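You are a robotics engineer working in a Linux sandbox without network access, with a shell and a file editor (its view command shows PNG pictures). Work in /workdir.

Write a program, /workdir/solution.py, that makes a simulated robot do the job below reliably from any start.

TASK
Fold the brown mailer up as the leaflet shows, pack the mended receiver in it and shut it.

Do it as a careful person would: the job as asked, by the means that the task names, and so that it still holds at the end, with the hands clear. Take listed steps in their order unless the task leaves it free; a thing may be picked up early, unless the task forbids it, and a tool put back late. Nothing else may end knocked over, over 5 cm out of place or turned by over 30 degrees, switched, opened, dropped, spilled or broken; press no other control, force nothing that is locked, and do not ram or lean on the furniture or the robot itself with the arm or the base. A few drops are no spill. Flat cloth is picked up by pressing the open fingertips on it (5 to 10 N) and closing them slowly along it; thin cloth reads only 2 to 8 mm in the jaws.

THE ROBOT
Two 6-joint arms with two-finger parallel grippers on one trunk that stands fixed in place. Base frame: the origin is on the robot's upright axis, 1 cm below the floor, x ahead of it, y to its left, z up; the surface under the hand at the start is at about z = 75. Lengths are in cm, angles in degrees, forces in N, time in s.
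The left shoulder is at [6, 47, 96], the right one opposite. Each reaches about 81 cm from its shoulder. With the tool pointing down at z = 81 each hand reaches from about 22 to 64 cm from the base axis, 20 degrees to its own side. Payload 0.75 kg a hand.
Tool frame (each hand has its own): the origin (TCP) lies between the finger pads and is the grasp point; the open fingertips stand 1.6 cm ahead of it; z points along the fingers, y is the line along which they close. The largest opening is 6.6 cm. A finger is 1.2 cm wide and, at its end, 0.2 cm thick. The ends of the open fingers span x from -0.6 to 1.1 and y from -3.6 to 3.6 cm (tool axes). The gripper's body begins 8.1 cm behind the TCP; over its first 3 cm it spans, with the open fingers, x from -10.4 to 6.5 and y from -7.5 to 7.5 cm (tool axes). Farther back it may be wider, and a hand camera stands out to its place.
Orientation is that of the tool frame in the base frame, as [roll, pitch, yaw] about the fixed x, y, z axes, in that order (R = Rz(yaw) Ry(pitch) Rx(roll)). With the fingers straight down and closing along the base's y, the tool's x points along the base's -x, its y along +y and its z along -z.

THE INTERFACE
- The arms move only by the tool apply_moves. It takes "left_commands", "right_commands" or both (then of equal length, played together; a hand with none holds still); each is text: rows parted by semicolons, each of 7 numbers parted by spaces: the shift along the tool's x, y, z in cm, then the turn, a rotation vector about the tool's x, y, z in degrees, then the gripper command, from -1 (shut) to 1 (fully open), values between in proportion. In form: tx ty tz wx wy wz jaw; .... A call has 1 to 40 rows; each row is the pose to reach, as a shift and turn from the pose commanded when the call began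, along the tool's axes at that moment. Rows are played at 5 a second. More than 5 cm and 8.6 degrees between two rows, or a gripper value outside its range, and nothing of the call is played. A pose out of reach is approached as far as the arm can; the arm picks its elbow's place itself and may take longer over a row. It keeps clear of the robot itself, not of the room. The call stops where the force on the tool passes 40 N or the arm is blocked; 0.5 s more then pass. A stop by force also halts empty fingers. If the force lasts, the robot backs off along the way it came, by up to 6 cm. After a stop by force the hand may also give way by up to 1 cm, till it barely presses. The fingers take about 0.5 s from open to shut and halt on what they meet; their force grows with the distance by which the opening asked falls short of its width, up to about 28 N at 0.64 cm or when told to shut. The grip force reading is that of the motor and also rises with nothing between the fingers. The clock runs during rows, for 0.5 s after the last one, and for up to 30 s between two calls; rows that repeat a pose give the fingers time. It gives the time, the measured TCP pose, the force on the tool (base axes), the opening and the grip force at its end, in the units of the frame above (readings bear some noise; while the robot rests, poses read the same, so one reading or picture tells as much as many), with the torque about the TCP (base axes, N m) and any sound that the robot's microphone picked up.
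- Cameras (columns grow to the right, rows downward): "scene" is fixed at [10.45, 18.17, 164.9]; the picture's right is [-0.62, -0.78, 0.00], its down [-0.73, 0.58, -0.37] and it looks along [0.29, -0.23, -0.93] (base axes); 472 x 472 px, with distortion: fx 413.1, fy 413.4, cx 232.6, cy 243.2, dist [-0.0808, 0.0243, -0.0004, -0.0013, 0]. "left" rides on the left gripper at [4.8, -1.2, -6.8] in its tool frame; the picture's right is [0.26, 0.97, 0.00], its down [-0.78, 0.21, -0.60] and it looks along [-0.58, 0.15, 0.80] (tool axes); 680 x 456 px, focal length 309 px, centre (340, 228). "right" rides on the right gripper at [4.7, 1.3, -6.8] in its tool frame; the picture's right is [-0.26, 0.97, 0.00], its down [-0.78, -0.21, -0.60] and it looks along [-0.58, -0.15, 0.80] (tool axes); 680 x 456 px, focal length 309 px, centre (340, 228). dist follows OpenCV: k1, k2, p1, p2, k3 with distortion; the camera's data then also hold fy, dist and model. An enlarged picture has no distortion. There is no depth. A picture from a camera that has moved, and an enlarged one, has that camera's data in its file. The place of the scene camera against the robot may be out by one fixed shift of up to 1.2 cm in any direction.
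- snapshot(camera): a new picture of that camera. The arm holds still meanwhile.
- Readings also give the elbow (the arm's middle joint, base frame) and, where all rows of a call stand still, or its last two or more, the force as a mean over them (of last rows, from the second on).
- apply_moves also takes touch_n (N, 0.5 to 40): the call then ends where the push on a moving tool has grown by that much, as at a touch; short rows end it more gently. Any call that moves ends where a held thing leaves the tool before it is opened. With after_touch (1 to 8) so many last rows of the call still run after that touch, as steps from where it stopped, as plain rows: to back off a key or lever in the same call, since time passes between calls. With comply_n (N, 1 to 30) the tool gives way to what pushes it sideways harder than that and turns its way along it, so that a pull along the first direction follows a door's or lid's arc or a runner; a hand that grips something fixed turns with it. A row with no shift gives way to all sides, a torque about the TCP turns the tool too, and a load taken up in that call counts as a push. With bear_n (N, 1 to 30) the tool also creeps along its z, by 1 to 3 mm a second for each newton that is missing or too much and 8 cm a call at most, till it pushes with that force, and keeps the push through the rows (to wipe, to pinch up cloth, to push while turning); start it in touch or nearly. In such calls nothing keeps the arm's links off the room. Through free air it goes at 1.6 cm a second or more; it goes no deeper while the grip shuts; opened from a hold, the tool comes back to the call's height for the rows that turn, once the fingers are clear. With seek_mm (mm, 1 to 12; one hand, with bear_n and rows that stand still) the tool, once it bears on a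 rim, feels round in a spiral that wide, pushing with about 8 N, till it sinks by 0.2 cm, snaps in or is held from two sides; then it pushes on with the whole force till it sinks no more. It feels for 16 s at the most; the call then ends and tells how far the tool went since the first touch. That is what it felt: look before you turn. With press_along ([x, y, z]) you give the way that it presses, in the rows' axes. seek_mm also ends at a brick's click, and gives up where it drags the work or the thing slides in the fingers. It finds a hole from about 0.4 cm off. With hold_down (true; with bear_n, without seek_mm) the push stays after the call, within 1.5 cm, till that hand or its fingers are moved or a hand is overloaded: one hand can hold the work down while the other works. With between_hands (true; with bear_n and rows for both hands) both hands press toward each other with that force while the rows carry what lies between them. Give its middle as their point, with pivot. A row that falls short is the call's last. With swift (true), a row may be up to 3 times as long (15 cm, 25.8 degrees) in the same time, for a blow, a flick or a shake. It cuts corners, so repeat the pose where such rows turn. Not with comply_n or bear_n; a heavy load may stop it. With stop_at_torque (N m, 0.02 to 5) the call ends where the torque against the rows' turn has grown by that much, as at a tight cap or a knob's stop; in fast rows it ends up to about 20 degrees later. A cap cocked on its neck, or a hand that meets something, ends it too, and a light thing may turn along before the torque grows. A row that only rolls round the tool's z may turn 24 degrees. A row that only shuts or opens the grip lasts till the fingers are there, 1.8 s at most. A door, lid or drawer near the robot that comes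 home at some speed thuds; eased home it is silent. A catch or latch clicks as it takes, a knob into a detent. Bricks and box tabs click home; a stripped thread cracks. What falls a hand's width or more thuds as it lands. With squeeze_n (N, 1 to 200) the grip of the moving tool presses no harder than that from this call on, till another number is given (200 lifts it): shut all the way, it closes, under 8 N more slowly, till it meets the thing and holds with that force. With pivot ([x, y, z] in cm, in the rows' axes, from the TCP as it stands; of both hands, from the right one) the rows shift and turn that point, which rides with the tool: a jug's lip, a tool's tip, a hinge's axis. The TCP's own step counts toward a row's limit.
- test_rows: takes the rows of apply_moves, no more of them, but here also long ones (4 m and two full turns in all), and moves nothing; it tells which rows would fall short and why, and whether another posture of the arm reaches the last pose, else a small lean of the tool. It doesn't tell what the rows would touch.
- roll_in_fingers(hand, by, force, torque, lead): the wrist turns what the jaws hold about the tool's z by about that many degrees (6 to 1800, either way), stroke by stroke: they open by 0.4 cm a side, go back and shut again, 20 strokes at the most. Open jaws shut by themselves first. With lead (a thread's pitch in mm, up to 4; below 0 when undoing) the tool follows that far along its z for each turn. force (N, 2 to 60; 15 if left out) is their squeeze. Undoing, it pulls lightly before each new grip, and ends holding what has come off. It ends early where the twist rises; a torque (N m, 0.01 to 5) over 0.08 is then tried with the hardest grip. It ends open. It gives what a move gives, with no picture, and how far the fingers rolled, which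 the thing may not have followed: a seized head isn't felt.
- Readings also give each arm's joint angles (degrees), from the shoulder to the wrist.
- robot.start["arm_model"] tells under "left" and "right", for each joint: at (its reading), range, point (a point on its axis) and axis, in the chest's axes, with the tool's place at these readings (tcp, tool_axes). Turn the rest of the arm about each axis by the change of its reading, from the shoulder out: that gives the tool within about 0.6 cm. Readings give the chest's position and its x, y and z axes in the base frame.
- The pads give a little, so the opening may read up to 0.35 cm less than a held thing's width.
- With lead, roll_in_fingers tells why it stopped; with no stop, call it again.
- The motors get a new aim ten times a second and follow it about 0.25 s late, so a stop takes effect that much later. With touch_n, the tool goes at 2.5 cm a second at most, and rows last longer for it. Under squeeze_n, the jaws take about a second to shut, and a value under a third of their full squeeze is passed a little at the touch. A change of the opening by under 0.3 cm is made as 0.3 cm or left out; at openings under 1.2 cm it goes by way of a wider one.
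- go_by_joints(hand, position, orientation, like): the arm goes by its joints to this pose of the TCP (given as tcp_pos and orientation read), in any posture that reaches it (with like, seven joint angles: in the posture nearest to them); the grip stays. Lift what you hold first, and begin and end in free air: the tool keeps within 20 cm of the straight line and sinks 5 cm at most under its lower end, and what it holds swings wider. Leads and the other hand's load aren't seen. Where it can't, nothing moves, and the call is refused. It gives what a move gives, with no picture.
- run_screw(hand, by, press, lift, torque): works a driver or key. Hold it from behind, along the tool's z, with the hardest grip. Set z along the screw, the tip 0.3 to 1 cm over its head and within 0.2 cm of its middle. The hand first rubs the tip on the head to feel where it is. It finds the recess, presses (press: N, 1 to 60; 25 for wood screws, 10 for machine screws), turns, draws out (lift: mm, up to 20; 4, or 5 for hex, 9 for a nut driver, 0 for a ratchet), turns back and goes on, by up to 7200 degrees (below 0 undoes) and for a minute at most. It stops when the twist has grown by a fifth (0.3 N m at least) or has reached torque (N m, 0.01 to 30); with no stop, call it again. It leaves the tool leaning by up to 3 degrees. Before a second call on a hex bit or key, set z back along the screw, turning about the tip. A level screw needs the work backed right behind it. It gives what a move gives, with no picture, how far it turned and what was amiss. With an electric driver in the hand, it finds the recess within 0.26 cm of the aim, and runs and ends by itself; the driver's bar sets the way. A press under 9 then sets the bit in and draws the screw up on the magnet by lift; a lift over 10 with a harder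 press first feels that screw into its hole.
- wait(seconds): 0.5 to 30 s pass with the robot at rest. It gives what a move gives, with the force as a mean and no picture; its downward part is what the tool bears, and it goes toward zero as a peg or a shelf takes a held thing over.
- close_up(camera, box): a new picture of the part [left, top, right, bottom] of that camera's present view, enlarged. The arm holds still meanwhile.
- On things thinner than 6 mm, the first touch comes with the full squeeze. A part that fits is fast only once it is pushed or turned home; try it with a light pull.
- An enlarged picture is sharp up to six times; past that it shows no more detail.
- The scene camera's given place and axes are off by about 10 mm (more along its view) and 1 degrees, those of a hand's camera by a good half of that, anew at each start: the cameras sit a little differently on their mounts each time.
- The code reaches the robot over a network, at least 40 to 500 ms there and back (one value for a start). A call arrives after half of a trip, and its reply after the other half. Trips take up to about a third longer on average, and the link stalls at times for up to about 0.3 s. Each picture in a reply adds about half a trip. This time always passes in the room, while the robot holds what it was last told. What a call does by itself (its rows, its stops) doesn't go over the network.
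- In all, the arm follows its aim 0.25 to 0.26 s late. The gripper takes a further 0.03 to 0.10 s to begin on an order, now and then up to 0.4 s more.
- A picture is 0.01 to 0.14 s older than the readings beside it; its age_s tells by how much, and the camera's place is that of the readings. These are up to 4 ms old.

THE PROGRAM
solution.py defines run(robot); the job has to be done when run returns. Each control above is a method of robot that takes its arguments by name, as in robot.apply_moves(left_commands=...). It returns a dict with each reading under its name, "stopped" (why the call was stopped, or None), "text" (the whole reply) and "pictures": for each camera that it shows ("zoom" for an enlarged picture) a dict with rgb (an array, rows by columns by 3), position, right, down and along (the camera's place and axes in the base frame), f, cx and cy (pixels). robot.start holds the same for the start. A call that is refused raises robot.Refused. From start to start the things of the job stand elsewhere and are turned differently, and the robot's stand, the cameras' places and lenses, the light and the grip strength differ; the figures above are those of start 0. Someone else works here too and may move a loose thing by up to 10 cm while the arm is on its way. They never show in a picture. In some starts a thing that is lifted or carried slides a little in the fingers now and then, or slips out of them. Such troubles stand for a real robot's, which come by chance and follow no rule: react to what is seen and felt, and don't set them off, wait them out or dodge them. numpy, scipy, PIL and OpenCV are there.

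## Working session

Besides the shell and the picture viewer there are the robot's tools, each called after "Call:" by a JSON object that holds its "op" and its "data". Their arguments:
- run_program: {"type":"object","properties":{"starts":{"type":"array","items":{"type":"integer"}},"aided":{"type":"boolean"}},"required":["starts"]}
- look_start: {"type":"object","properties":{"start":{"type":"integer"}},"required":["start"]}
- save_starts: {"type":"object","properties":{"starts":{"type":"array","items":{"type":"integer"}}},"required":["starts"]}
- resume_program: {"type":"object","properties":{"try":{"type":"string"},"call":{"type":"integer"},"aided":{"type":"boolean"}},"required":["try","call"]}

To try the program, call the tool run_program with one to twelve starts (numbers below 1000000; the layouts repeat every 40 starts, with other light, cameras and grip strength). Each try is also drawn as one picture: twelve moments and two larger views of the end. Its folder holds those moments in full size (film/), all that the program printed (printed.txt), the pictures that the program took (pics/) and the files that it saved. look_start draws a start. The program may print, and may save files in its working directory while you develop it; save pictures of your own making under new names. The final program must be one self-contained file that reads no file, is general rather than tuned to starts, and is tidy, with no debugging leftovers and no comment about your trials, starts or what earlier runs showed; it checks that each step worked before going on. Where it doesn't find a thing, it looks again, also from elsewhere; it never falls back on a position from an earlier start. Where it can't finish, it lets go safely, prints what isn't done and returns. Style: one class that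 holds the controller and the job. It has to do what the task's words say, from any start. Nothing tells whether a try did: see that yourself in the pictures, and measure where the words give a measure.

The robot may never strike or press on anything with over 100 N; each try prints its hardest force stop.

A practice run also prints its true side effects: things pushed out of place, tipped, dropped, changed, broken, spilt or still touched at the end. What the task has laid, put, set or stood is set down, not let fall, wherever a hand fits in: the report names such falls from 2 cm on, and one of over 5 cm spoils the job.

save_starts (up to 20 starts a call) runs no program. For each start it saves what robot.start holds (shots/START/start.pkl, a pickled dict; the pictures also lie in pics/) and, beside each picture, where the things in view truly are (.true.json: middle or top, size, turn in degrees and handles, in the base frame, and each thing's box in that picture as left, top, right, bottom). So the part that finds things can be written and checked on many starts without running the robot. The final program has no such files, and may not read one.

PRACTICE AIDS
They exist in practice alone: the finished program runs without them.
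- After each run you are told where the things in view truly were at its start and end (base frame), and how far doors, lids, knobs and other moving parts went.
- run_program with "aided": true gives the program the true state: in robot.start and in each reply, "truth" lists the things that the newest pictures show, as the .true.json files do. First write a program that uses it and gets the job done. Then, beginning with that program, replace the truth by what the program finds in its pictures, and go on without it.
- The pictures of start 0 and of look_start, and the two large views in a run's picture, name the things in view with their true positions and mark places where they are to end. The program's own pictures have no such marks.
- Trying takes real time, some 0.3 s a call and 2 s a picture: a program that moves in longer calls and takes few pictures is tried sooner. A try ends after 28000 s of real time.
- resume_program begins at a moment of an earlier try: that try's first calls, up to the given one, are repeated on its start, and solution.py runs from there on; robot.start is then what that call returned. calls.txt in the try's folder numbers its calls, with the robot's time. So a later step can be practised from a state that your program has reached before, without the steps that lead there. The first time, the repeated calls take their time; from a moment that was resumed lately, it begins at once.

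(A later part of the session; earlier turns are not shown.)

Call:
{"op": "run_program", "data": {"starts": [2], "aided": true}}

```text
start 2: the program ran to its end; ended at 19 s after 70 calls; force stops 0; side effects: none; picture: runs/101_start2/film.png
truly, at the start (base frame, cm): brown mailer middle [37.4, 8.4, 74.5], turned -57.0 degrees; mended receiver middle [48.1, -15.7, 75.5], turned 80.0 degrees; brown mailer inside top [37.7, 8.6, 74.6], turned -57.0 degrees; brown mailer right front ear middle [36.5, -4.3, 74.5], turned to -0.0 degrees (shut 90.0, open 0.0); brown mailer right wall top middle [45.0, -3.3, 74.5], turned to -0.0 degrees (shut 90.0, open 0.0); brown mailer right outer wall middle [43.3, -0.8, 74.5], turned to -0.0 degrees (shut 90.0, open 0.0); brown mailer right inner wall middle [46.5, -5.7, 74.5], turned to -0.0 degrees (shut 90.0, open 0.0); brown mailer front wall middle [30.8, 4.2, 74.5], turned to 0.0 degrees (shut 90.0, open 0.0); brown mailer left back ear middle [38.2, 21.2, 74.5], turned to 0.0 degrees (shut 90.0, open 0.0); brown mailer left wall top middle [29.8, 20.2, 74.5], turned to -0.0 degrees (shut 90.0, open 0.0); brown mailer left outer wall middle [31.4, 17.7, 74.5], turned to -0.0 degrees (shut 90.0, open 0.0); brown mailer left inner wall middle [28.2, 22.6, 74.5], turned to -0.0 degrees (shut 90.0, open 0.0); brown mailer left lid wing middle [45.4, 24.5, 74.5], turned to 0.0 degrees (shut 90.0, open 0.0); brown mailer back wall middle [43.9, 12.7, 74.5], turned to -0.0 degrees (shut 90.0, open 0.0); brown mailer left front ear middle [25.4, 12.8, 74.5], turned to -0.0 degrees (shut 90.0, open 0.0); brown mailer right back ear middle [49.3, 4.0, 74.5], turned to 0.0 degrees (shut 90.0, open 0.0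)
truly, at the end (base frame, cm): brown mailer middle [37.4, 8.4, 74.5], turned -57.0 degrees; mended receiver middle [48.1, -15.7, 75.5], turned 80.0 degrees; brown mailer inside top [37.7, 8.6, 74.6], turned -57.0 degrees; brown mailer back wall middle [43.9, 12.7, 74.5], turned to -0.0 degrees (shut 90.0, open 0.0); brown mailer left back ear middle [38.2, 21.2, 74.5], turned to 0.0 degrees (shut 90.0, open 0.0); brown mailer left outer wall middle [31.4, 17.7, 74.5], turned to -0.0 degrees (shut 90.0, open 0.0); brown mailer lid middle [50.3, 16.8, 74.5], turned to -0.0 degrees (shut 90.0, open 0.0); brown mailer left lid wing middle [45.4, 24.5, 74.5], turned to 0.0 degrees (shut 90.0, open 0.0); brown mailer left wall top middle [29.8, 20.2, 74.5], turned to -0.0 degrees (shut 90.0, open 0.0); brown mailer left inner wall middle [28.2, 22.6, 74.5], turned to -0.0 degrees (shut 90.0, open 0.0); brown mailer right back ear middle [49.3, 4.0, 74.5], turned to 0.0 degrees (shut 90.0, open 0.0); brown mailer front wall middle [30.8, 4.2, 74.5], turned to 0.0 degrees (shut 90.0, open 0.0); brown mailer left front ear middle [25.4, 12.8, 74.5], turned to -0.0 degrees (shut 90.0, open 0.0); brown mailer right lid wing middle [55.3, 9.2, 74.5], turned to 0.0 degrees (shut 90.0, open 0.0); brown mailer right outer wall middle [43.3, -0.8, 74.5], turned to -0.0 degrees (shut 90.0, open 0.0); brown mailer tuck flap middle [56.4, 20.8, 74.5], turned to -0.0 degrees (shut 90.0, open 0.0)
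truly, parts that move: brown mailer right front ear turns from 90 (shut) to 0 (open) degrees: -0 at the start, -0 to -0 on the way, -0 at the end; brown mailer right wall top turns from 90 (shut) to 0 (open) degrees: -0 at the start, -0 to -0 on the way, -0 at the end; brown mailer right outer wall turns from 90 (shut) to 0 (open) degrees: -0 at the start, -0 to -0 on the way, -0 at the end; brown mailer right inner wall turns from 90 (shut) to 0 (open) degrees: -0 at the start, -0 to -0 on the way, -0 at the end; brown mailer front wall turns from 90 (shut) to 0 (open) degrees: 0 at the start, 0 to 0 on the way, 0 at the end; brown mailer left back ear turns from 90 (shut) to 0 (open) degrees: 0 at the start, 0 to 0 on the way, 0 at the end; brown mailer left wall top turns from 90 (shut) to 0 (open) degrees: -0 at the start, -0 to -0 on the way, -0 at the end; brown mailer left outer wall turns from 90 (shut) to 0 (open) degrees: -0 at the start, -0 to -0 on the way, -0 at the end
The receiver is packed and the mailer is shut.
```

```bash
cd /workdir && cat src/1_head.py
```

```text
"""Folds the brown mailer, packs the mended receiver in it and shuts it.

Lengths are in cm, angles in degrees, forces in N. The work is planned in the mailer's own
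frame: its origin lies on the table under the middle of the base panel, u runs to the right,
v toward the lid and z up. A hand's place is the point midway between its fingertips.
"""
import itertools
import re

import cv2
import numpy as np
from scipy.ndimage import map_coordinates
from scipy.optimize import least_squares
from scipy.spatial.transform import Rotation

U, V, Z = np.eye(3)
HANDS = ('left', 'right')
SIDE = {'left': -1, 'right': 1}
OTHER = {'left': 'right', 'right': 'left'}

# The gripper, in tool axes.
OPEN = 6.6
TIP = np.array([0.28, 0, 1.6])
WRIST = 19.97  # behind the TCP
FINGER_OUTLINE = np.array([[1.427, 4.804, -1.51], [0.776, 3.514, 1.6], [0.776, 3.3, 1.6],
                           [-0.204, 3.3, 1.6], [-1.27, 3.582, -1.51]])

# The soft joints: sag and give in degrees per N m, the lag from friction in degrees.
SAG = np.array([0, 0.16, 0.12, 0.7, 0.7, 0])
GIVE = np.degrees(1 / np.array([43, 265, 227, 78, 37, 10.4]))
LAG = np.array([0.15, 0.3, 0.25, 0.17, 0.2, 0.17])
LAG_PER_TORQUE = np.array([0, 0.08, 0.09, 0, 0, 0])
SHOULDERS = {'left': np.array([6, 47, 96.0]), 'right': np.array([6, -47, 96.0])}
TRUNK_FRONT = 17.7

SQUARE = -90  # the mailer's yaw when its lid points straight away from the robot
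CARD = 0.3
RECEIVER = np.array([4.4, 6.8, 2.4])
LID_HINGE = np.array([0, 5.15, 5.46])
LID_LENGTH = 9.94
# The folds of a side wall's outer panel, top and inner panel, from flat to latched.
SIDE_WALL_SHAPES = ((0, 0, 0), (18, 0, 0), (35, 0, 0), (40, 15, 15), (40, 30, 35), (47, 52, 64), (65, 60, 70),
                    (90, 82, 98))
# Out from the blank's middle, toward the lid and up; then the hand's lean out, forward and its spin.
CALIBRATION_POSES = ((15, 0, 6, 55, 10, -90), (14, -3, 8, 35, 0, -90), (10, -4, 10, 0, -10, -90),
                     (12, -4, 16, 0, 0, -60), (13, 0, 6, 30, 0, 0), (14, 11, 10, 20, 25, 0),
                     (12, 14, 14, 0, 0, 70), (11, 10, 12, 0, -15, 90), (14, 4, 10, 10, 0, 0), (19, -1, 18, -5, 0, 0))
ATTEMPTS = 6


def vec(*values):
    return np.array(values, float)


def unit(vector):
    return np.asarray(vector, float) / np.linalg.norm(vector)


def turn(axis, angle):
    return cv2.Rodrigues(unit(axis) * np.radians(angle))[0]


def radial(outward, angle):
    """The direction of a flap that pointed outward and has been raised by the angle."""
    return np.cos(np.radians(angle)) * outward + np.sin(np.radians(angle)) * Z


def tool_axes(along, closing):
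    z = unit(along)
    y = unit(closing - z * (closing @ z))
    return np.column_stack([np.cross(y, z), y, z])


def lean(hand, out, forward=0, spin=0):
    """Tool axes with the wrist leaning out to its own side and forward toward the lid.

    At spin 0 the jaws close along v and the camera is on the hand's own side; at -90 they
    close along u and the camera is on the robot's side.
    """
    side = SIDE[hand]
    along = -vec(side * np.tan(np.radians(out)), np.tan(np.radians(forward)), 1)
    return tool_axes(along, turn(Z, side * spin) @ (-side * V))


def crease_moment(length, angle):
    """The moment in N cm that bends a crease of that length onward."""
    return length * np.interp(angle, (0, 10, 30, 55, 140), (0, 0.96, 1.22, 0.79, 0.88))


def way(at=None, axes=None, gap=None, finger=0, force=None, rows=1):
    """A waypoint; what is left out stays as it was. With a finger (+1, -1), at is its tip."""
    if finger:
        at = at - axes[:, 1] * finger * gap / 2
    if force is not None:
        force = force * np.ones(3)
    return {'pose': (at, axes, gap, force), 'rows': rows}


def blank_panels():
    """The flat blank: name -> (parent, a point on the hinge, the hinge's axis, outline)."""
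    def across(half):
        return half + [(-u, v) for u, v in half[::-1] if u]

    def along(half):
        return half + [(u, -v) for u, v in half[::-1]]

    ear = [(7.99, 5.45), (12.25, 5.45), (12.68, 5.9), (12.68, 8.65), (10.2, 10.1), (7.99, 10.25)]
    wing = [(7.21, 10.65), (7.9, 10.8), (8.6, 11.15), (9.25, 11.65), (10.15, 12.65), (11, 13.95),
            (11.57, 15), (11.57, 18.25), (7.21, 19.85)]
    front = [(0, -9.35), (0.55, -9.5), (0.95, -9.9), (1.12, -10.45), (8, -10.45), (8, -5.15)]
    tuck = [(6.75, 20.4), (6.75, 22.95), (6.58, 23.8), (6.1, 24.5), (5.39, 24.98), (4.5, 25.15)]
    panels = {
        'base': (None, 0 * V, U, across([(8.32, -5.15), (8.32, 5.15)])),
        'front': ('base', -5.15 * V, -U, across(front)),
        'back': ('base', 5.15 * V, U, across([(8, 5.15), (8, 10.46)])),
        'lid': ('back', 10.46 * V, U, across([(7.25, 10.46), (7.25, 20.4)])),
        'tuck': ('lid', 20.4 * V, U, across(tuck)),
    }
    for hand, side in SIDE.items():
        for name, parent, hinge, outline in (
                ('front ear', 'front', 7.99, [(u, -v) for u, v in ear[::-1]]),
                ('back ear', 'back', 7.99, ear),
                ('wing', 'lid', 7.21, wing),
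                ('outer', 'base', 8.32, along([(8.32, -5.15), (8.85, -5.32), (13.63, -5.32)])),
                ('top', f'{hand} outer', 13.63, along([(13.63, -4.9), (14.31, -4.87)])),
                ('inner', f'{hand} top', 14.31,
                 along([(14.31, -4.87), (19.33, -4.57), (19.33, -1.15), (19.63, -0.8)]))):
            panels[f'{hand} {name}'] = (parent, side * hinge * U, -side * V,
                                        [(side * u, v) for u, v in outline][::side])
    return {name: (parent, hinge + CARD / 2 * Z, axis, np.array([(u, v, 0.0) for u, v in outline]))
            for name, (parent, hinge, axis, outline) in panels.items()}


PANELS = blank_panels()


class MailerPacker:
    """The arms' controller, the cameras and the job."""

    def __init__(self, robot):
        self.robot = robot
        self.reading = robot.start
        self.origin, self.yaw = vec(35, 0, 74.5), SQUARE
        self.folds = dict.fromkeys(PANELS, 0.0)
        self.leaflet = vec(np.inf, 0)      # the line of its foot: x at y = 0, and slope
        self.table_side = vec(-np.inf, 0)  # where the neighbouring table begins: y at x = 0, and slope
        self.arm_errors = {hand: np.zeros(18) for hand in HANDS}
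        self.mounts = {hand: self.nominal_mount(hand) for hand in HANDS}
        self.table_colour = {}
        self.command, self.aim, self.lag, self.loaded_joints = {}, {}, {}, {}
        self.receiver = None     # its x, y and yaw in the base frame, as last seen
        self.holder = None       # the hand that holds the mailer
        self.carrying = False
        self.clicked = False
        self.latch_proofs = dict.fromkeys(HANDS, 0)
        self.fresh_views = {}
        self.sample_blank()

    # ---------------------------------------------------------------- the arms' model

    @staticmethod
    def forward(hand, joints):
        """The TCP, the tool's axes, and a point on and the axis of each joint."""
        side = SIDE[hand]
        shoulder = SHOULDERS[hand]
        frames = [np.eye(3)]
        local = (side * Z, V, V, side * Z, V, side * Z)
        for axis, angle in zip(local, joints):
            frames.append(frames[-1] @ turn(axis, angle))
        elbow = shoulder + frames[2] @ vec(5.955, 0, 30)
        wrist = elbow + 30 * frames[3][:, 2]
        return (wrist + WRIST * frames[6][:, 2], frames[6],
                np.array([shoulder, shoulder, elbow, wrist, wrist, wrist]),
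                np.array([frame @ axis for frame, axis in zip(frames, local)]))

    @staticmethod
    def inverse(hand, tcp, axes):
        """The joint angles for a pose; toward one that is too far the arm stretches out."""
        side = SIDE[hand]
        wrist = tcp - WRIST * axes[:, 2] - SHOULDERS[hand]
        upper, offset = np.hypot(30, 5.955), np.arctan2(5.955, 30)
        cosine = np.clip((wrist @ wrist - upper ** 2 - 900) / (60 * upper), -1, 0.995)
        bend = np.arccos(cosine)
        pan, lift, elbow = np.degrees([
            np.arctan2(wrist[1], wrist[0]),
            np.arctan2(np.hypot(*wrist[:2]), wrist[2]) - offset
            - np.arctan2(30 * np.sin(bend), upper + 30 * cosine),
            bend + offset])
        rest = (turn(Z, pan) @ turn(V, lift + elbow)).T @ axes
        twist, nod, roll = np.degrees([np.arctan2(rest[1, 2], rest[0, 2]),
                                       np.arccos(np.clip(rest[2, 2], -1, 1)),
                                       np.arctan2(rest[2, 1], -rest[2, 0])])
        return vec(side * pan, lift, elbow, side * twist, nod, side * roll)

    def statics(self, hand, joints):
        """The Jacobian at the TCP, and the torque of the arm's weight about each joint (N m)."""
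        tcp, axes, points, joint_axes = self.forward(hand, joints)
        _, shoulder, elbow, wrist = points[:4]
        centres = np.array([shoulder, shoulder + 0.69 * (elbow - shoulder),
                            elbow + 0.45 * (wrist - elbow), elbow + 0.86 * (wrist - elbow),
                            wrist + axes @ vec(0, 0, 4.7), wrist + axes @ vec(-1.5, 0, 10.5)])
        carried = np.triu(np.ones((6, 6))) * vec(0, 0.79, 0.32, 0.41, 0.12, 0.6)
        levers = carried @ centres - carried.sum(1)[:, None] * points
        weight = 0.0981 * (levers[:, 0] * joint_axes[:, 1] - levers[:, 1] * joint_axes[:, 0])
        return np.vstack([np.cross(joint_axes, tcp - points).T, joint_axes.T]), weight

    @staticmethod
    def with_errors(errors, tcp, axes, jacobian, weight):
        """Applies an arm's errors: joint offsets, tool shift, tool turn, bending under weight."""
        change = jacobian @ np.radians(errors[:6] + errors[12:] * weight)
        axes = cv2.Rodrigues(change[3:])[0] @ axes
        return tcp + change[:3] + axes @ errors[6:9], axes @ cv2.Rodrigues(np.radians(errors[9:12]))[0]

    def true_pose(self, hand, tcp, axes):
        """Where the tool truly is when the motors read this pose."""
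        statics = self.statics(hand, self.inverse(hand, tcp, axes))
        return self.with_errors(self.arm_errors[hand], tcp, axes, *statics)

    def joints_for(self, hand, at, axes):
        """The motor angles that truly bring the fingertips to a pose in the mailer's frame."""
        goal_axes = self.rotation() @ axes
        goal = self.to_base(at) - goal_axes @ TIP
        tcp, axes = goal, goal_axes
        for _ in range(2):
            true_tcp, true_axes = self.true_pose(hand, tcp, axes)
            tcp, axes = tcp + goal - true_tcp, goal_axes @ true_axes.T @ axes
        return self.inverse(hand, tcp, axes)

    def read_pose(self, hand):
        axes = Rotation.from_euler('xyz', self.reading[f'{hand}_orientation'], degrees=True)
        return vec(*self.reading[f'{hand}_tcp_pos']), axes.as_matrix()

    def fingertips(self, hand):
        """The hand's true pose in the mailer's frame."""
        tcp, axes = self.true_pose(hand, *self.read_pose(hand))
        return self.to_mailer(tcp + axes @ TIP), self.rotation().T @ axes

    def gap(self, hand):
        return self.reading[f'{hand}_finger_gap']

    @staticmethod
    def hand_parts(hand, gap):
        """The corners of fingers, rail, camera, bracket and wrist, from the fingertips."""
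        def block(xs, ys, zs):
            return np.array([(x, y, z) for x in xs for y in ys for z in zs], float) - TIP

        finger = np.vstack([block((-0.2, 0.78), (0, 0.21), (1.6,)),
                            block((-2, 1.85), (0.46, 2.3), (-3.6,)),
                            block((-2.65, 2.7), (0.6, 2.6), (-5, -7.6))]) + gap / 2 * V
        lens = 1.4 * SIDE[hand]
        return [finger, finger * vec(1, -1, 1),
                block((-3.2, 2), (-7.5, 7.5), (-8.1, -10.8)),
                block((4.2, 6.5), (lens - 1.1, lens + 1.1), (-7, -9.4)),
                block((-11, -5.5), (-2.4, 2.4), (-10.5, -15)),
                block((-3, 3), (-3, 3), (-10.8, -22))]

    def room_for(self, hand, at, axes, gap):
        """Roughly how many cm a pose in the base frame keeps from joint stops and fixed things."""
        _, lift, _, twist, nod, roll = self.inverse(hand, at - axes @ TIP, axes)
        stretch = np.linalg.norm(at - axes @ (TIP + WRIST * Z) - SHOULDERS[hand])
        x, y, z = (np.vstack(self.hand_parts(hand, gap)) @ axes.T + at - self.origin[2] * Z).T
        return min((70 - lift) / 2, 59.5 - stretch, (172 - abs(twist)) / 5, (nod - 9) / 3,
                   (172 - abs(roll)) / 5,
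                   np.maximum(x - TRUNK_FRONT, z - 15).min(),
                   (self.leaflet_x(y) + 0.27 * z - x).min(),
                   np.maximum(y - self.side_y(x) + 4, z - 8).min())

    # ---------------------------------------------------------------- the mailer's frame

    def rotation(self):
        return turn(Z, self.yaw)

    def to_base(self, points):
        return points @ self.rotation().T + self.origin

    def to_mailer(self, points):
        return (points - self.origin) @ self.rotation()

    def squared(self):
        """Turns what is meant square to the robot into the mailer's frame."""
        return turn(Z, SQUARE - self.yaw)

    def leaflet_x(self, y):
        return self.leaflet[0] + self.leaflet[1] * y

    def side_y(self, x):
        return self.table_side[0] + self.table_side[1] * x

    def reframe(self, x, y, yaw):
        """Puts the mailer's frame elsewhere; the hands' aims stay where they are in the room."""
        places = {hand: self.to_base(aim[0]) for hand, aim in self.aim.items()}
        change = turn(Z, self.yaw - yaw)
        self.origin, self.yaw = vec(x, y, self.origin[2]), yaw
        for hand, (_, axes, gap, force) in self.aim.items():
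            self.aim[hand] = (self.to_mailer(places[hand]), change @ axes, gap, change @ force)

    # ---------------------------------------------------------------- moving

    def call(self, control, **arguments):
        reply = getattr(self.robot, control)(**arguments)
        if 'left_tcp_pos' in reply:
            self.reading = reply
        self.clicked |= bool(re.search(r'heard:.*click', reply['text']))
        return reply

    def set_command(self, hand, tcp, axes):
        """Rows count from the commanded pose, which a stop changes: this makes it known again."""
        angles = Rotation.from_matrix(axes).as_euler('xyz', degrees=True)
        try:
            self.call('go_by_joints', hand=hand, position=tcp.tolist(), orientation=angles.tolist())
            self.command[hand] = (tcp, axes)
        except self.robot.Refused:
            self.command[hand] = self.read_pose(hand)

    def take_over(self):
        """Goes on from wherever the hands are."""
        for hand in HANDS:
            self.set_command(hand, *self.read_pose(hand))
            self.aim[hand] = (*self.fingertips(hand), min(self.gap(hand), OPEN), np.zeros(3))
            self.lag[hand] = np.zeros(6)
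            self.loaded_joints[hand] = self.inverse(hand, *self.read_pose(hand))

    def play(self, rows, **options):
        """Plays each hand's rows of (TCP, axes, gap), given in the base frame."""
        count, done = len(next(iter(rows.values()))), 0
        self.fresh_views = {}
        while done < count:
            commands = {}
            for hand, poses in rows.items():
                start, frame = self.command[hand]
                numbers = [(*(tcp - start) @ frame,
                            *Rotation.from_matrix(frame.T @ axes).as_rotvec(degrees=True),
                            np.clip(2 * gap / OPEN - 1, -1, 1))
                           for tcp, axes, gap in poses[done:done + 40]]
                commands[f'{hand}_commands'] = ';'.join(
                    ' '.join(f'{number:.4f}' for number in row) for row in numbers)
            reply = self.call('apply_moves', **commands, **options)
            stopped = reply['stopped'] or ''
            # Card that snaps between the fingers is reported like a loss of the held thing.
            card_snapped = 'left the tool' in stopped and not self.carrying
            if stopped and not card_snapped or 'out of reach' in reply['text']:
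                self.take_over()
                raise RuntimeError(stopped or 'a pose was out of reach')
            done = min(count, done + (int(re.search(r'row (\d+)', stopped)[1]) if stopped else 40))
            for hand, poses in rows.items():
                self.command[hand] = poses[done - 1][:2]
            if card_snapped:
                for hand in HANDS:
                    self.set_command(hand, *self.command[hand])

    def interpolate(self, ways, step, swing):
        """Cuts the hands' waypoints into rows of (place, axes, gap, force), easing in at the end."""
        rows = {hand: [] for hand in ways}
        starts = {hand: self.aim[hand] for hand in ways}
        legs = max(map(len, ways.values()))
        for leg in range(legs):
            ends, turns, count, longest = {}, {}, 1, 0
            for hand, points in ways.items():
                point, start = points[min(leg, len(points) - 1)], starts[hand]
                end = ends[hand] = [old if new is None else new for old, new in zip(start, point['pose'])]
                turns[hand] = Rotation.from_matrix(start[1].T @ end[1]).as_rotvec()
                longest = max(longest, np.linalg.norm(end[0] - start[0]))
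                count = max(count, point['rows'], longest / step, abs(end[2] - start[2]) / 1.65,
                            np.degrees(np.linalg.norm(turns[hand])) / swing,
                            np.linalg.norm(end[3] - start[3]) / 3)
            count = int(np.ceil(count - 1e-6))
            easing = count - vec(0.45, 0.2, 0.07) if leg == legs - 1 and longest > 0.9 * count else []
            for share in np.r_[1:count, easing, count] / count:
                for hand in ways:
                    at, _, gap, force = (old + (new - old) * share
                                         for old, new in zip(starts[hand], ends[hand]))
                    axes = starts[hand][1] @ cv2.Rodrigues(turns[hand] * share)[0]
                    rows[hand].append((at, axes, gap, force))
            starts = ends
        return rows

    def compensate(self, hand, at, axes, gap, force, reversal):
        """The command that makes the soft arm reach a pose and push there with the force."""
        joints = self.joints_for(hand, at, axes)
        jacobian, weight = self.statics(hand, joints)
        wrench = np.r_[self.rotation() @ force, self.rotation() @ np.cross(axes @ TIP, force)] / 100
        loaded = joints + GIVE * (jacobian.T @ wrench)
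        change = np.clip((loaded - self.loaded_joints[hand]) / 0.05, -reversal, reversal)
        self.lag[hand] = np.clip(self.lag[hand] + change, -1, 1)
        self.loaded_joints[hand] = loaded
        lag = self.lag[hand] * (LAG + LAG_PER_TORQUE * abs(weight))
        return (*self.forward(hand, loaded - SAG * weight + lag)[:2], gap)

    def move_both(self, ways, step=1.5, swing=5.5, dwell=1, resting=None, **options):
        """Takes the hands through their waypoints, by at most step cm and swing degrees a row."""
        rows = self.interpolate(ways, step, swing)
        reversal = 0.7 if step >= 2 or swing > 6 else 2
        commands = {hand: [self.compensate(hand, *row, reversal * (hand != resting))
                           for row in poses + poses[-1:] * dwell] for hand, poses in rows.items()}
        self.aim.update({hand: poses[-1] for hand, poses in rows.items()})
        self.play(commands, **options)

    def move(self, hand, *points, **options):
        """Moves one hand; if the other holds the mailer down, it braces against the push."""
        other = OTHER[hand]
        bearing = self.aim[other][3][2]
        ways = {hand: points}
        if bearing < -5:
            pushes = [point['pose'][3] for point in points]
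            ways[other] = [way() if push is None else way(force=vec(*-0.8 * push[:2], bearing))
                           for push in pushes]
        self.move_both(ways, resting=other, **options)

    def travel(self, points):
        """Takes hands briskly to a waypoint each, turning them the way round that their wrists can go."""
        ways = {}
        for hand, point in points.items():
            (start, before, *_), (at, axes, gap, _) = self.aim[hand], point['pose']
            pan, *_, roll = self.joints_for(hand, at, axes) - self.joints_for(hand, start, before)
            spin = SIDE[hand] * (pan - roll) * (max(before[2, 2], axes[2, 2]) < -0.9)
            halfway = Rotation.from_matrix([turn(Z, spin / 2) @ before, turn(Z, -spin / 2) @ axes]).mean()
            inward = self.to_mailer(SHOULDERS[hand]) - (start + at) / 2 + halfway.apply(TIP + WRIST * Z)
            pull = max(0, np.linalg.norm(inward) - 58) * unit(inward * (1, 1, 0))
            ways[hand] = [way((start + at) / 2 + pull, halfway.as_matrix(), gap), point]
        self.move_both(ways, step=2.8, swing=7.3, dwell=3)

    def backed_off(self, hand, distance):
        at, axes = self.aim[hand][:2]
        return way(at - distance * axes[:, 2])

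    def viewpoint(self, hand, x, y, height, *angles):
        """A waypoint for the open hand over a place in the base frame, or as near as it has room."""
        axes = turn(Z, SQUARE) @ lean(hand, *angles)
        for place in np.linspace((x, y), (34, -22 * SIDE[hand]), 25):
            at = vec(*place, self.origin[2] + height)
            if self.room_for(hand, at, axes, OPEN) > 1:
                break
        return way(self.to_mailer(at), self.rotation().T @ axes, OPEN, force=0)

    def go_to_viewpoints(self, points):
        if any(np.linalg.norm(point['pose'][0] - self.aim[hand][0]) > 1.5 or abs(
                point['pose'][1] - self.aim[hand][1]).max() > 0.1 for hand, point in points.items()):
            self.travel(points)

    def stand_by(self, *hands):
        """Takes free hands to where their cameras overlook the mailer from the sides."""
        x, y, _ = self.origin
        self.go_to_viewpoints({hand: self.viewpoint(hand, max(x - 1, 33), y - 19 * SIDE[hand], 18, -5)
                               for hand in hands})
```

```bash
cd /workdir && sed -n 1,380p src/3_job.py
```

```text
    # ---------------------------------------------------------------- getting ready

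    def overview(self, x=34):
        """Pictures of the whole table, with the arms out of the scene camera's way."""
        views = []
        for spin in (-90, 0):
            self.go_to_viewpoints({hand: self.viewpoint(hand, x, 3 - 30 * side, 27, 0, 0, spin)
                                   for hand, side in SIDE.items()})
            views += [self.snapshot(hand) for hand in HANDS]
        return views + [self.snapshot('scene')]

    def calibrate(self, x, lift, poses):
        """Measures the flat blank and the arms' errors from pictures taken all round it."""
        views = []
        for u, v, height, *angles in poses:
            self.go_to_viewpoints({hand: self.viewpoint(hand, x + v, self.origin[1] - side * u, height + lift, *angles)
                                   for hand, side in SIDE.items()})
            views += [self.snapshot(hand) for hand in HANDS]
        self.fit_arms(views)
        return views if self.fit_arms(views) else []

    def survey(self):
        """Finds the blank and the bounds of the table, and calibrates cameras and arms."""
        views = self.overview()
        if not self.find_blank(views) and not self.find_blank(views + self.overview(42)):
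            return False
        for hand in HANDS:
            self.fit_mount(hand, [view for view in views if view['camera'] == hand])
        self.note_table_colour(views)
        near = self.calibrate(35, 7, CALIBRATION_POSES[2:8])
        if near:
            self.note_table_colour(views + near)
            self.survey_table(views[:-1] + near)
            for hand in HANDS:
                self.fit_mount(hand, [view for view in views + near if view['camera'] == hand])
        return bool(near)

    def farthest_x(self, y, yaw):
        """How far from the robot the flat blank may lie without touching the leaflet."""
        x, across, _ = (self.rim[0] @ turn(Z, yaw).T).T
        return (self.leaflet_x(y + across) - x).min() - 1.3

    def working_y(self, room=32):
        """Where the mailer's middle leaves the right hand that much room up to the next table."""
        return max(self.side_y(35) + room, 4)

    def lay_out_blank(self):
        """Slides the blank to where a hand fits between it and the trunk, turning it if need be."""
        y = max(self.working_y(29), 7)
        yaw = next((yaw for yaw in range(SQUARE, SQUARE - 45, -5) if self.farthest_x(y, yaw)
                    > np.interp(SQUARE - yaw, (0, 15, 45), (37, 36.7, 33.5))), SQUARE - 45)
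        goal = vec(min(self.farthest_x(y, yaw), 38.5), y, yaw)
        self.stand_by(*HANDS)
        self.look()
        start = vec(*self.origin[:2], self.yaw)
        if all(abs(goal - start) < (0.7, 1.5, 4)):
            return bool(self.calibrate(min(self.origin[0] + 2, 38), 0, CALIBRATION_POSES))
        stations = [(min(x, self.farthest_x(y, yaw)), y, yaw) for x, y, yaw in np.linspace(start, goal, 7)]
        tracks = {}
        for hand, side in SIDE.items():
            options = [[vec(x, y, self.origin[2]) + turn(Z, yaw) @ vec(side * u, v, CARD)
                        for x, y, yaw in [start] + stations[1:]]
                       for u, v in ((12, 0), (11, 3), (7, 4), (6.5, 9), (6, 14))]
            axes = turn(Z, SQUARE) @ lean(hand, 30, 5)
            track = max(options, key=lambda track: min(1.5, *(self.room_for(hand, at, axes, 0) for at in track)))
            tracks[hand] = self.to_mailer(np.array(track))
        self.move_both({hand: [way(track[0] + 7 * Z, self.squared() @ lean(hand, 30, 5), 0), way(track[0] + Z)]
                        for hand, track in tracks.items()}, step=3)
        self.move_both({hand: [way(track[0]), way(force=-8 * Z)] for hand, track in tracks.items()}, step=0.3)
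        self.move_both({hand: [way(at, force=2.5 * unit(at - before) - 8 * Z) for before, at in zip(track, track[1:])]
                        for hand, track in tracks.items()}, step=0.8)
        for _ in range(3):
            lags = {hand: (tracks[hand][-1] - self.fingertips(hand)[0]) * (1, 1, 0) for hand in HANDS}
            if max(map(np.linalg.norm, lags.values())) > 0.4:
                self.move_both({hand: [way(self.aim[hand][0] + lag)] for hand, lag in lags.items()}, step=0.3)
        ends = {hand: vec(*self.fingertips(hand)[0][:2], CARD) for hand in HANDS}
        self.move_both({hand: [way(at, force=-5 * Z), way(force=0), way(at + 1.5 * Z, rows=2), way(at + 7 * Z)]
                        for hand, at in ends.items()})
        self.reframe(*goal)
        return False

    # ---------------------------------------------------------------- handling the receiver

    def find_receiver(self, *places):
        """Looks for the receiver near the given places, then all over the table."""
        places += tuple((x, self.side_y(x) + across) for across in (12, 27, 42) for x in (42, 34, 50))
        for x, y in places:
            self.go_to_viewpoints({'right': self.viewpoint('right', max(x - 12, 27), y, 24, 0, 0, -90)})
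            seen = self.spot_receiver(self.snapshot('right'))
            if seen:
                return seen
        raise RuntimeError('the receiver is nowhere to be seen')

    def receiver_grip(self, x, y, yaw, slants):
        """The roomiest grip across the receiver's width: place, axes and slant along its length."""
        grips = []
        for flip, slant, out in itertools.product((0, 180), slants, (0, -7, 7)):
            axes = turn(Z, yaw + flip) @ lean('right', out, slant, 90)
            at = vec(x, y, self.origin[2] + 1.65) + axes[:, 2]
            room = min(2, *(self.room_for('right', at + height * Z, axes, OPEN) for height in (0, 7)))
            merit = room - abs(out) / 7 + axes[0, 0] / 5
            grips.append((merit, self.to_mailer(at), self.rotation().T @ axes, slant, room))
        return max(grips, key=lambda grip: grip[0])[1:]

    def draw_receiver_near(self, x, y):
        """Slides the receiver with the fingertips toward where it is easy to grip."""
        hand, at = 'right', self.to_mailer(vec(x, y, self.origin[2] + RECEIVER[2]))
        pull = 7 * unit(self.to_mailer(vec(42, self.side_y(42) + 7, self.origin[2] + RECEIVER[2])) - at)
        axes = self.squared() @ (lean(hand, 30, -30, -45) if x > 34 else lean(hand, -10, 15))
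        self.travel({hand: way(at + 5 * Z, axes, 2)})
        self.move(hand, way(at), way(force=-4 * Z), way(at + pull), way(force=0), way(at + pull + 6 * Z), step=0.8)

    def pick_receiver(self, seen, slants):
        """Closes in on the receiver, looking again on the way, grips it and tells the slant."""
        hand = 'right'
        for height in (9, 4, 4, 4):
            at, axes, slant, room = self.receiver_grip(*seen, slants)
            if room < -0.6:
                self.draw_receiver_near(*seen[:2])
                raise RuntimeError('the receiver lay where it could not be gripped')
            self.travel({hand: way(at + height * Z, axes, OPEN)})
            before, seen = seen, self.spot_receiver(self.snapshot(hand))
            if not seen:
                raise RuntimeError('the receiver is no longer where it was')
            dx, dy, twist = np.subtract(seen, before)
            if height < 5 and np.hypot(dx, dy) < 0.3 and abs((twist + 90) % 180 - 90) < 5:
                break
        self.move(hand, way(at), step=0.8)
        self.move(hand, way(gap=0), dwell=5, squeeze_n=14)
        self.carrying = True
        self.check_grip()
        return slant

    def check_grip(self):
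        if abs(self.gap('right') - RECEIVER[0]) > 0.5:
            self.carrying = False
            raise RuntimeError('the receiver is not in the fingers')

    def set_receiver_down(self, at):
        self.check_grip()
        self.move('right', way(at), way(force=-3 * Z), step=0.8)
        self.carrying = False
        self.move('right', way(gap=5.8, force=0, rows=3), self.backed_off('right', 8), squeeze_n=200)

    def park_receiver(self):
        """Puts the receiver in the table's far right corner, out of the way of the folding."""
        hand = 'right'
        y = self.side_y(55) + 5.5
        x = min(self.leaflet_x(y) - 2, 56)
        self.receiver = self.find_receiver()
        if np.hypot(self.receiver[0] - x, self.receiver[1] - y) < 2.5:
            return True
        slant = self.pick_receiver(self.receiver, (-19, 19))
        at, axes, *_ = self.receiver_grip(x, y, SQUARE - 5, (slant,))
        turning_place = self.to_mailer(vec(37, y + 1, self.origin[2] + at[2] + 1.5))
        self.move(hand, way(self.aim[hand][0] + 1.5 * Z), way(turning_place), step=2.5, dwell=0)
        self.travel({hand: way(turning_place, axes)})
        self.move(hand, way(at + 1.5 * Z), step=2.5)
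        self.set_receiver_down(at)
        self.travel({hand: self.viewpoint(hand, x - 14, y, 21, 0)})
        return False

    def pack_receiver(self):
        hand = 'right'
        self.stand_by(*HANDS)
        self.look()
        if self.receiver_inside():
            return True
        self.pick_receiver(self.find_receiver(self.receiver[:2]), (-19,))
        axes = lean(hand, 0, -19, 90)
        start, at = self.aim[hand][0], vec(0, 0.1, 1.95) + axes[:, 2]
        self.move(hand, way(start + 1.5 * Z))
        self.travel({hand: way(vec(22, start[1] - 4, 2.2), axes)})
        self.move(hand, way(vec(22, -3, 2.2)), way(vec(17, -3, 2.5)), way(vec(15, -2.5, 8)),
                  way(at - 7 * axes[:, 2]), step=2.5)
        self.set_receiver_down(at)
        self.move(hand, way(vec(19, -4, 13)), step=2.5)
        return False

    def receiver_inside(self):
        self.move('right', way(vec(9, -2.5, 13), lean('right', -8, -8)), step=3, dwell=2)
        seen = self.spot_receiver(self.snapshot('right'))
        self.stand_by('right')
        return bool(seen) and all(abs(self.to_mailer(vec(*seen[:2], 0))[:2]) < (6, 4))

    # ---------------------------------------------------------------- holding the mailer

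    def hold_down(self, hand, u, v, axes, force, gap=OPEN):
        """Presses the card on the table with the fingertips."""
        at = vec(u, v, 0.4)
        self.move(hand, way(at + Z - 7 * axes[:, 2], axes, gap), way(at + 0.7 * Z), step=3)
        self.move(hand, way(at), way(force=-force * Z), step=0.3)
        self.holder = hand

    def hold_front(self, hand, force=8, u=3.2, height=2.4, out=30):
        """Pinches the front wall, sets it upright and presses the mailer down by it."""
        if self.holder == hand:
            return
        self.release()
        self.look('front')
        off_trunk = np.clip(6 * (32.5 - self.origin[0]), 0, 10)
        side, axes = SIDE[hand], turn(U, -off_trunk) @ lean(hand, out)
        at = vec(side * u, -5.3 + height * np.radians(off_trunk), height)
        stray = np.radians(self.folds['front'] - 90 - off_trunk)
        entry, gap = at + 1.5 * stray * V, min(3.3 + 6 * abs(stray), OPEN)
        self.move(hand, way(vec(15 * side, -5.3, 11), axes, gap), way(entry - 7 * axes[:, 2]), step=3)
        self.move(hand, way(entry), step=1)
        self.move(hand, way(at, gap=0, rows=5), way(force=-force * Z), dwell=2)
        self.holder, self.folds['front'] = hand, 90 + off_trunk

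    def release(self):
        """Takes the holding hand off the mailer."""
        hand, self.holder = self.holder, None
        if hand:
            self.move(hand, way(force=0), way(gap=3.6, rows=3),
                      self.backed_off(hand, 8), step=2)
            self.withdraw(hand)

    def withdraw(self, hand):
        """Takes a hand that is clear of the card out sideways, and up to stand by."""
        u, v, height = self.aim[hand][0]
        self.move(hand, way(vec(SIDE[hand] * max(abs(u), 18), min(v, 6), max(height, 11))), step=3, dwell=0)
        self.stand_by(hand)

    def carry(self, x, y):
        """Slides the mailer by its front wall to a place square to the robot."""
        at, axes, _, force = self.aim[self.holder]
        if np.hypot(x - self.origin[0], y - self.origin[1]) > 0.8 or abs(self.yaw - SQUARE) > 4:
            self.move(self.holder, way(force=0))
            self.reframe(x, y, SQUARE)
            self.move(self.holder, way(at, axes), way(force=force), swing=4)

    # ---------------------------------------------------------------- front and back wall

    @staticmethod
    def front_edge(angle, tilt, depth=0, push=0, lift=0, clear=0, out=0):
        """The front wall's edge lies on the inner face of the left hand's near finger, depth above its tip."""
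        axes, along, normal = lean('left', out, tilt), radial(-V, angle), radial(-V, angle + 90)
        inward = axes[:, 2] if axes[:, 2] @ normal < 0 and angle < 130 else -along
        return way(vec(-2.2, -5.15, 0.15) + (5.3 + clear) * along - 0.15 * normal + depth * inward, axes,
                   np.interp(angle, (45, 90), (OPEN, 4.6)), -1, lift * normal - push * along)

    def crack_front_wall(self):
        """Pressed against the edge, a fingertip lifts the wall by friction until it stays ajar."""
        hand, edge = 'left', self.front_edge
        self.hold_down('right', -0.8, 3.5, self.squared() @ lean('right', 42), 16, 2.5)
        self.look()
        self.move(hand, edge(0, -10, -4, clear=0.2), edge(0, -10, -1, clear=0.3), step=3)
        self.move(hand, edge(0, -10, 0.1, clear=0.4), way(force=-2 * Z), edge(0, -10, 0.1, 10, -2), step=0.3)
        self.move(hand, *(edge(a, tilt, 0, 10, 3.8) for a, tilt in ((10, -10), (25, -7), (40, -3))), step=0.2, swing=3)
        self.move(hand, edge(26, -8, push=1), edge(20, -10, clear=0.8), edge(20, -10, -5, clear=0.8), step=0.8)

    def bend_front_wall(self):
        """Hooks a finger under the wall's edge and bends it far over, so that it springs back upright."""
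        hand, edge = 'left', self.front_edge
        self.hold_down('right', 3, 2.9, self.squared() @ lean('right', 42), 16, 2.5)
        self.look()
        self.move(hand, edge(0, -8, -8, clear=-0.3), edge(0, -16, -0.3, clear=0.4), step=2)
        self.move(hand, *(edge(a, -16, 0.8, force, force) for a, force in ((14, 0), (30, 3.4), (45, 2.8))), step=0.3)
        self.move(hand, *(edge(a, -15, np.interp(a, (60, 100), (0.8, 1.1)), 2, 2.3, 0, np.interp(a, (75, 120), (0, 25)))
                          for a in (65, 90, 115, 135, 150)), step=0.4)
        self.call('wait', seconds=8)
        self.move(hand, *(edge(a, -15, 1.1, 0, max(0, a - 80) / 25, 0, 25) for a in (135, 120, 105, 90, 68)), step=0.8)
        self.move(hand, way(self.aim[hand][0] + 5 * Z))
        self.folds.update({'left front ear': -12, 'right front ear': -12})  # the side flaps bend them back

    def fold_front_wall(self):
        self.stand_by(*HANDS)
        self.look('front')
        if self.folds['front'] > 72:
            return True
        if self.folds['front'] < 9:
            self.crack_front_wall()
        else:
            self.bend_front_wall()
        self.withdraw('left')
        self.release()
        return False

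    @staticmethod
    def under_lid(hand, angle, u=6.2, effort=0.0, inward=0.0):
        """The lower finger lies behind the lid, which stands in line with the back wall."""
        side, along, normal = SIDE[hand], radial(V, angle), radial(V, angle + 90)
        axes = (turn(U, np.interp(angle, (0, 75, 115), (0, 62, 75)))
                @ turn(Z, -side * np.interp(angle, (25, 60), (8, 0)))
                @ lean(hand, np.interp(angle, (5, 30), (61, 72)), 0, -90))
        return way(vec(side * u, 5.15, 0.15) + 9.3 * along - 0.25 * normal, axes,
                   np.interp(angle, (25, 50), (OPEN, 3.3)), -side,
                   effort * crease_moment(16, angle) / 9.3 * (normal - inward * along))

    @staticmethod
    def behind_lid(hand, angle, u=5.5, effort=0.0):
        """The shut fingertips bear on the back of the lid, in line with the back wall."""
        along, normal, radius = radial(V, angle), radial(V, angle + 90), np.interp(angle, (60, 150), (9.5, 8.5))
        axes = lean(hand, np.interp(angle, (45, 90, 150), (66, 62, 45)), np.interp(angle, (45, 80, 140), (30, 35, 0)))
        return way(vec(SIDE[hand] * u, 5.15, 0.15) + radius * along - 0.35 * normal, axes, 0,
                   force=np.clip(effort, 0, 1) * crease_moment(16, angle) / radius * (normal - 0.5 * along))

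    def crack_back_wall(self):
        """Lifts the blank by its front wall, slips a finger under the lid and starts the crease."""
        hand, holder = 'left', 'right'
        y = self.working_y()
        self.hold_front(hand if self.yaw < SQUARE - 15 else holder, force=2)
        self.carry(min(self.farthest_x(y, SQUARE), 38), y)
        self.hold_front(holder, force=2)
        self.look()
        self.move(hand, way(vec(-20, 10, 10), lean(hand, 61, 0, -90)), self.under_lid(hand, 5, 13.5), step=2.5)
        at, axes = self.aim[holder][:2]
        tilt = turn(U, -14)
        self.move(holder, way(25.15 * V + tilt @ (at - 25.15 * V), tilt @ axes, force=0))
        self.move(hand, self.under_lid(hand, 5), step=0.8)
        self.move(holder, way(at, axes))
        self.release()
        self.look('front', 'back', cameras=(holder,))
        self.hold_down(holder, 1.5, -0.3, turn(Z, -20) @ lean(holder, 30), 14, 2.5)
        self.move(hand, *(self.under_lid(hand, a, effort=1) for a in (20, 35, 50, 65, 77)), step=0.8)
        self.move(hand, *(self.under_lid(hand, a) for a in (65, 45, 25)), self.under_lid(hand, 25, 17))
        self.withdraw(hand)
        self.release()

    def fold_back_wall(self):
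        hand = 'left'
        self.look('back', 'front', 'lid')
        angle = self.folds['back']
        if angle > 81:
            return True
        if angle < 20:
            self.crack_back_wall()
            return False
        self.hold_down('right', 15, 0, lean('right', 35), 15)
        self.look()
        if angle < 48:
            self.move(hand, way(vec(-20, 8, 11), lean(hand, 61, 0, -90)), self.under_lid(hand, angle - 12, 17), step=2.5)
            self.move(hand, self.under_lid(hand, angle - 12), step=1)
            self.move(hand, *(self.under_lid(hand, a, effort=min(1, (a - 35) / 45), inward=0.5)
                              for a in (40, 55, 70, 85, 100, 112)), step=0.8)
            self.move(hand, *(self.under_lid(hand, a) for a in (90, 70, 45)), self.under_lid(hand, 45, 15))
            angle = 53
        self.move(hand, self.behind_lid(hand, angle - 13, 17), self.behind_lid(hand, angle - 13))
        self.move(hand, *(self.behind_lid(hand, a, effort=(a - angle) / 55) for a in np.linspace(angle, 158, 8)),
                  step=0.8)
        self.call('wait', seconds=15)
        self.move(hand, *(self.behind_lid(hand, a, effort=(a - 80) / 55) for a in (135, 120, 105, 90, 68)),
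                  self.behind_lid(hand, 68, 17), step=1.2)
        self.withdraw(hand)
        self.release()
        self.folds.update({'left back ear': -14, 'right back ear': -14})
        return False

    def erect_back_wall(self, hand):
        self.move(hand, self.behind_lid(hand, 66, 17), self.behind_lid(hand, 66), step=2.5)
        self.move(hand, self.behind_lid(hand, 85), self.behind_lid(hand, 102), step=0.8, dwell=3)
        self.move(hand, self.behind_lid(hand, 76), self.behind_lid(hand, 76, 17))

    # ---------------------------------------------------------------- ears and side walls

    def fold_ear(self, hand, end, start, angle):
        """Sweeps an ear in with the shut fingertips; end is 1 at the back wall, -1 at the front."""
        side = SIDE[hand]

        def behind(a, effort=0, back=0):
            along, normal = (turn(Z, -side * end * b) @ (side * U) for b in (a, a + 90))
            radius = np.interp(a, (0, 60, 120), (3.5, 3.4, 3.6))
            axes = (lean(hand, 50, np.interp(a, (0, 45, 110), (19, 10, -25)), np.interp(a, (0, 60), (-83, -95)))
                    if end > 0 else self.squared() @ lean(hand, 50, np.interp(a, (0, 60, 160), (-24, -8, 6)), -90))
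            away = 0.8 * (along if a < 0 else side * U) + 0.6 * Z
            hinge = vec(side * 7.99, end * np.interp(a, (0, 40, 100, 160), (5.2, 5.1, 5.3, 5.4)),
                        np.interp(a, (0, 35, 90, 150), (1, 1.25, 2, 1.6)))
            clear = np.interp(a, (0, 50, 90, 160), (0.6, 0.45, 0.3, 0.6))
            return way(hinge + radius * along - clear * normal + back * away, axes, 0,
                       force=effort * crease_moment(4.8, a) / radius * normal)

        self.move(hand, behind(20, back=10), behind(start, back=3), behind(start), step=2)
        self.move(hand, *(behind(a, 1) for a in np.linspace(0, angle, 11)), step=0.5)
        self.call('wait', seconds=3)
        self.move(hand, *(behind(a) for a in (130, 110, 85, 65)), behind(65, back=9), step=1)

    def fold_ears(self, hand):
        self.hold_front(OTHER[hand])
        self.carry(np.clip(self.leaflet_x(self.working_y()) - 23, 35.4, 36.6), self.working_y())
```

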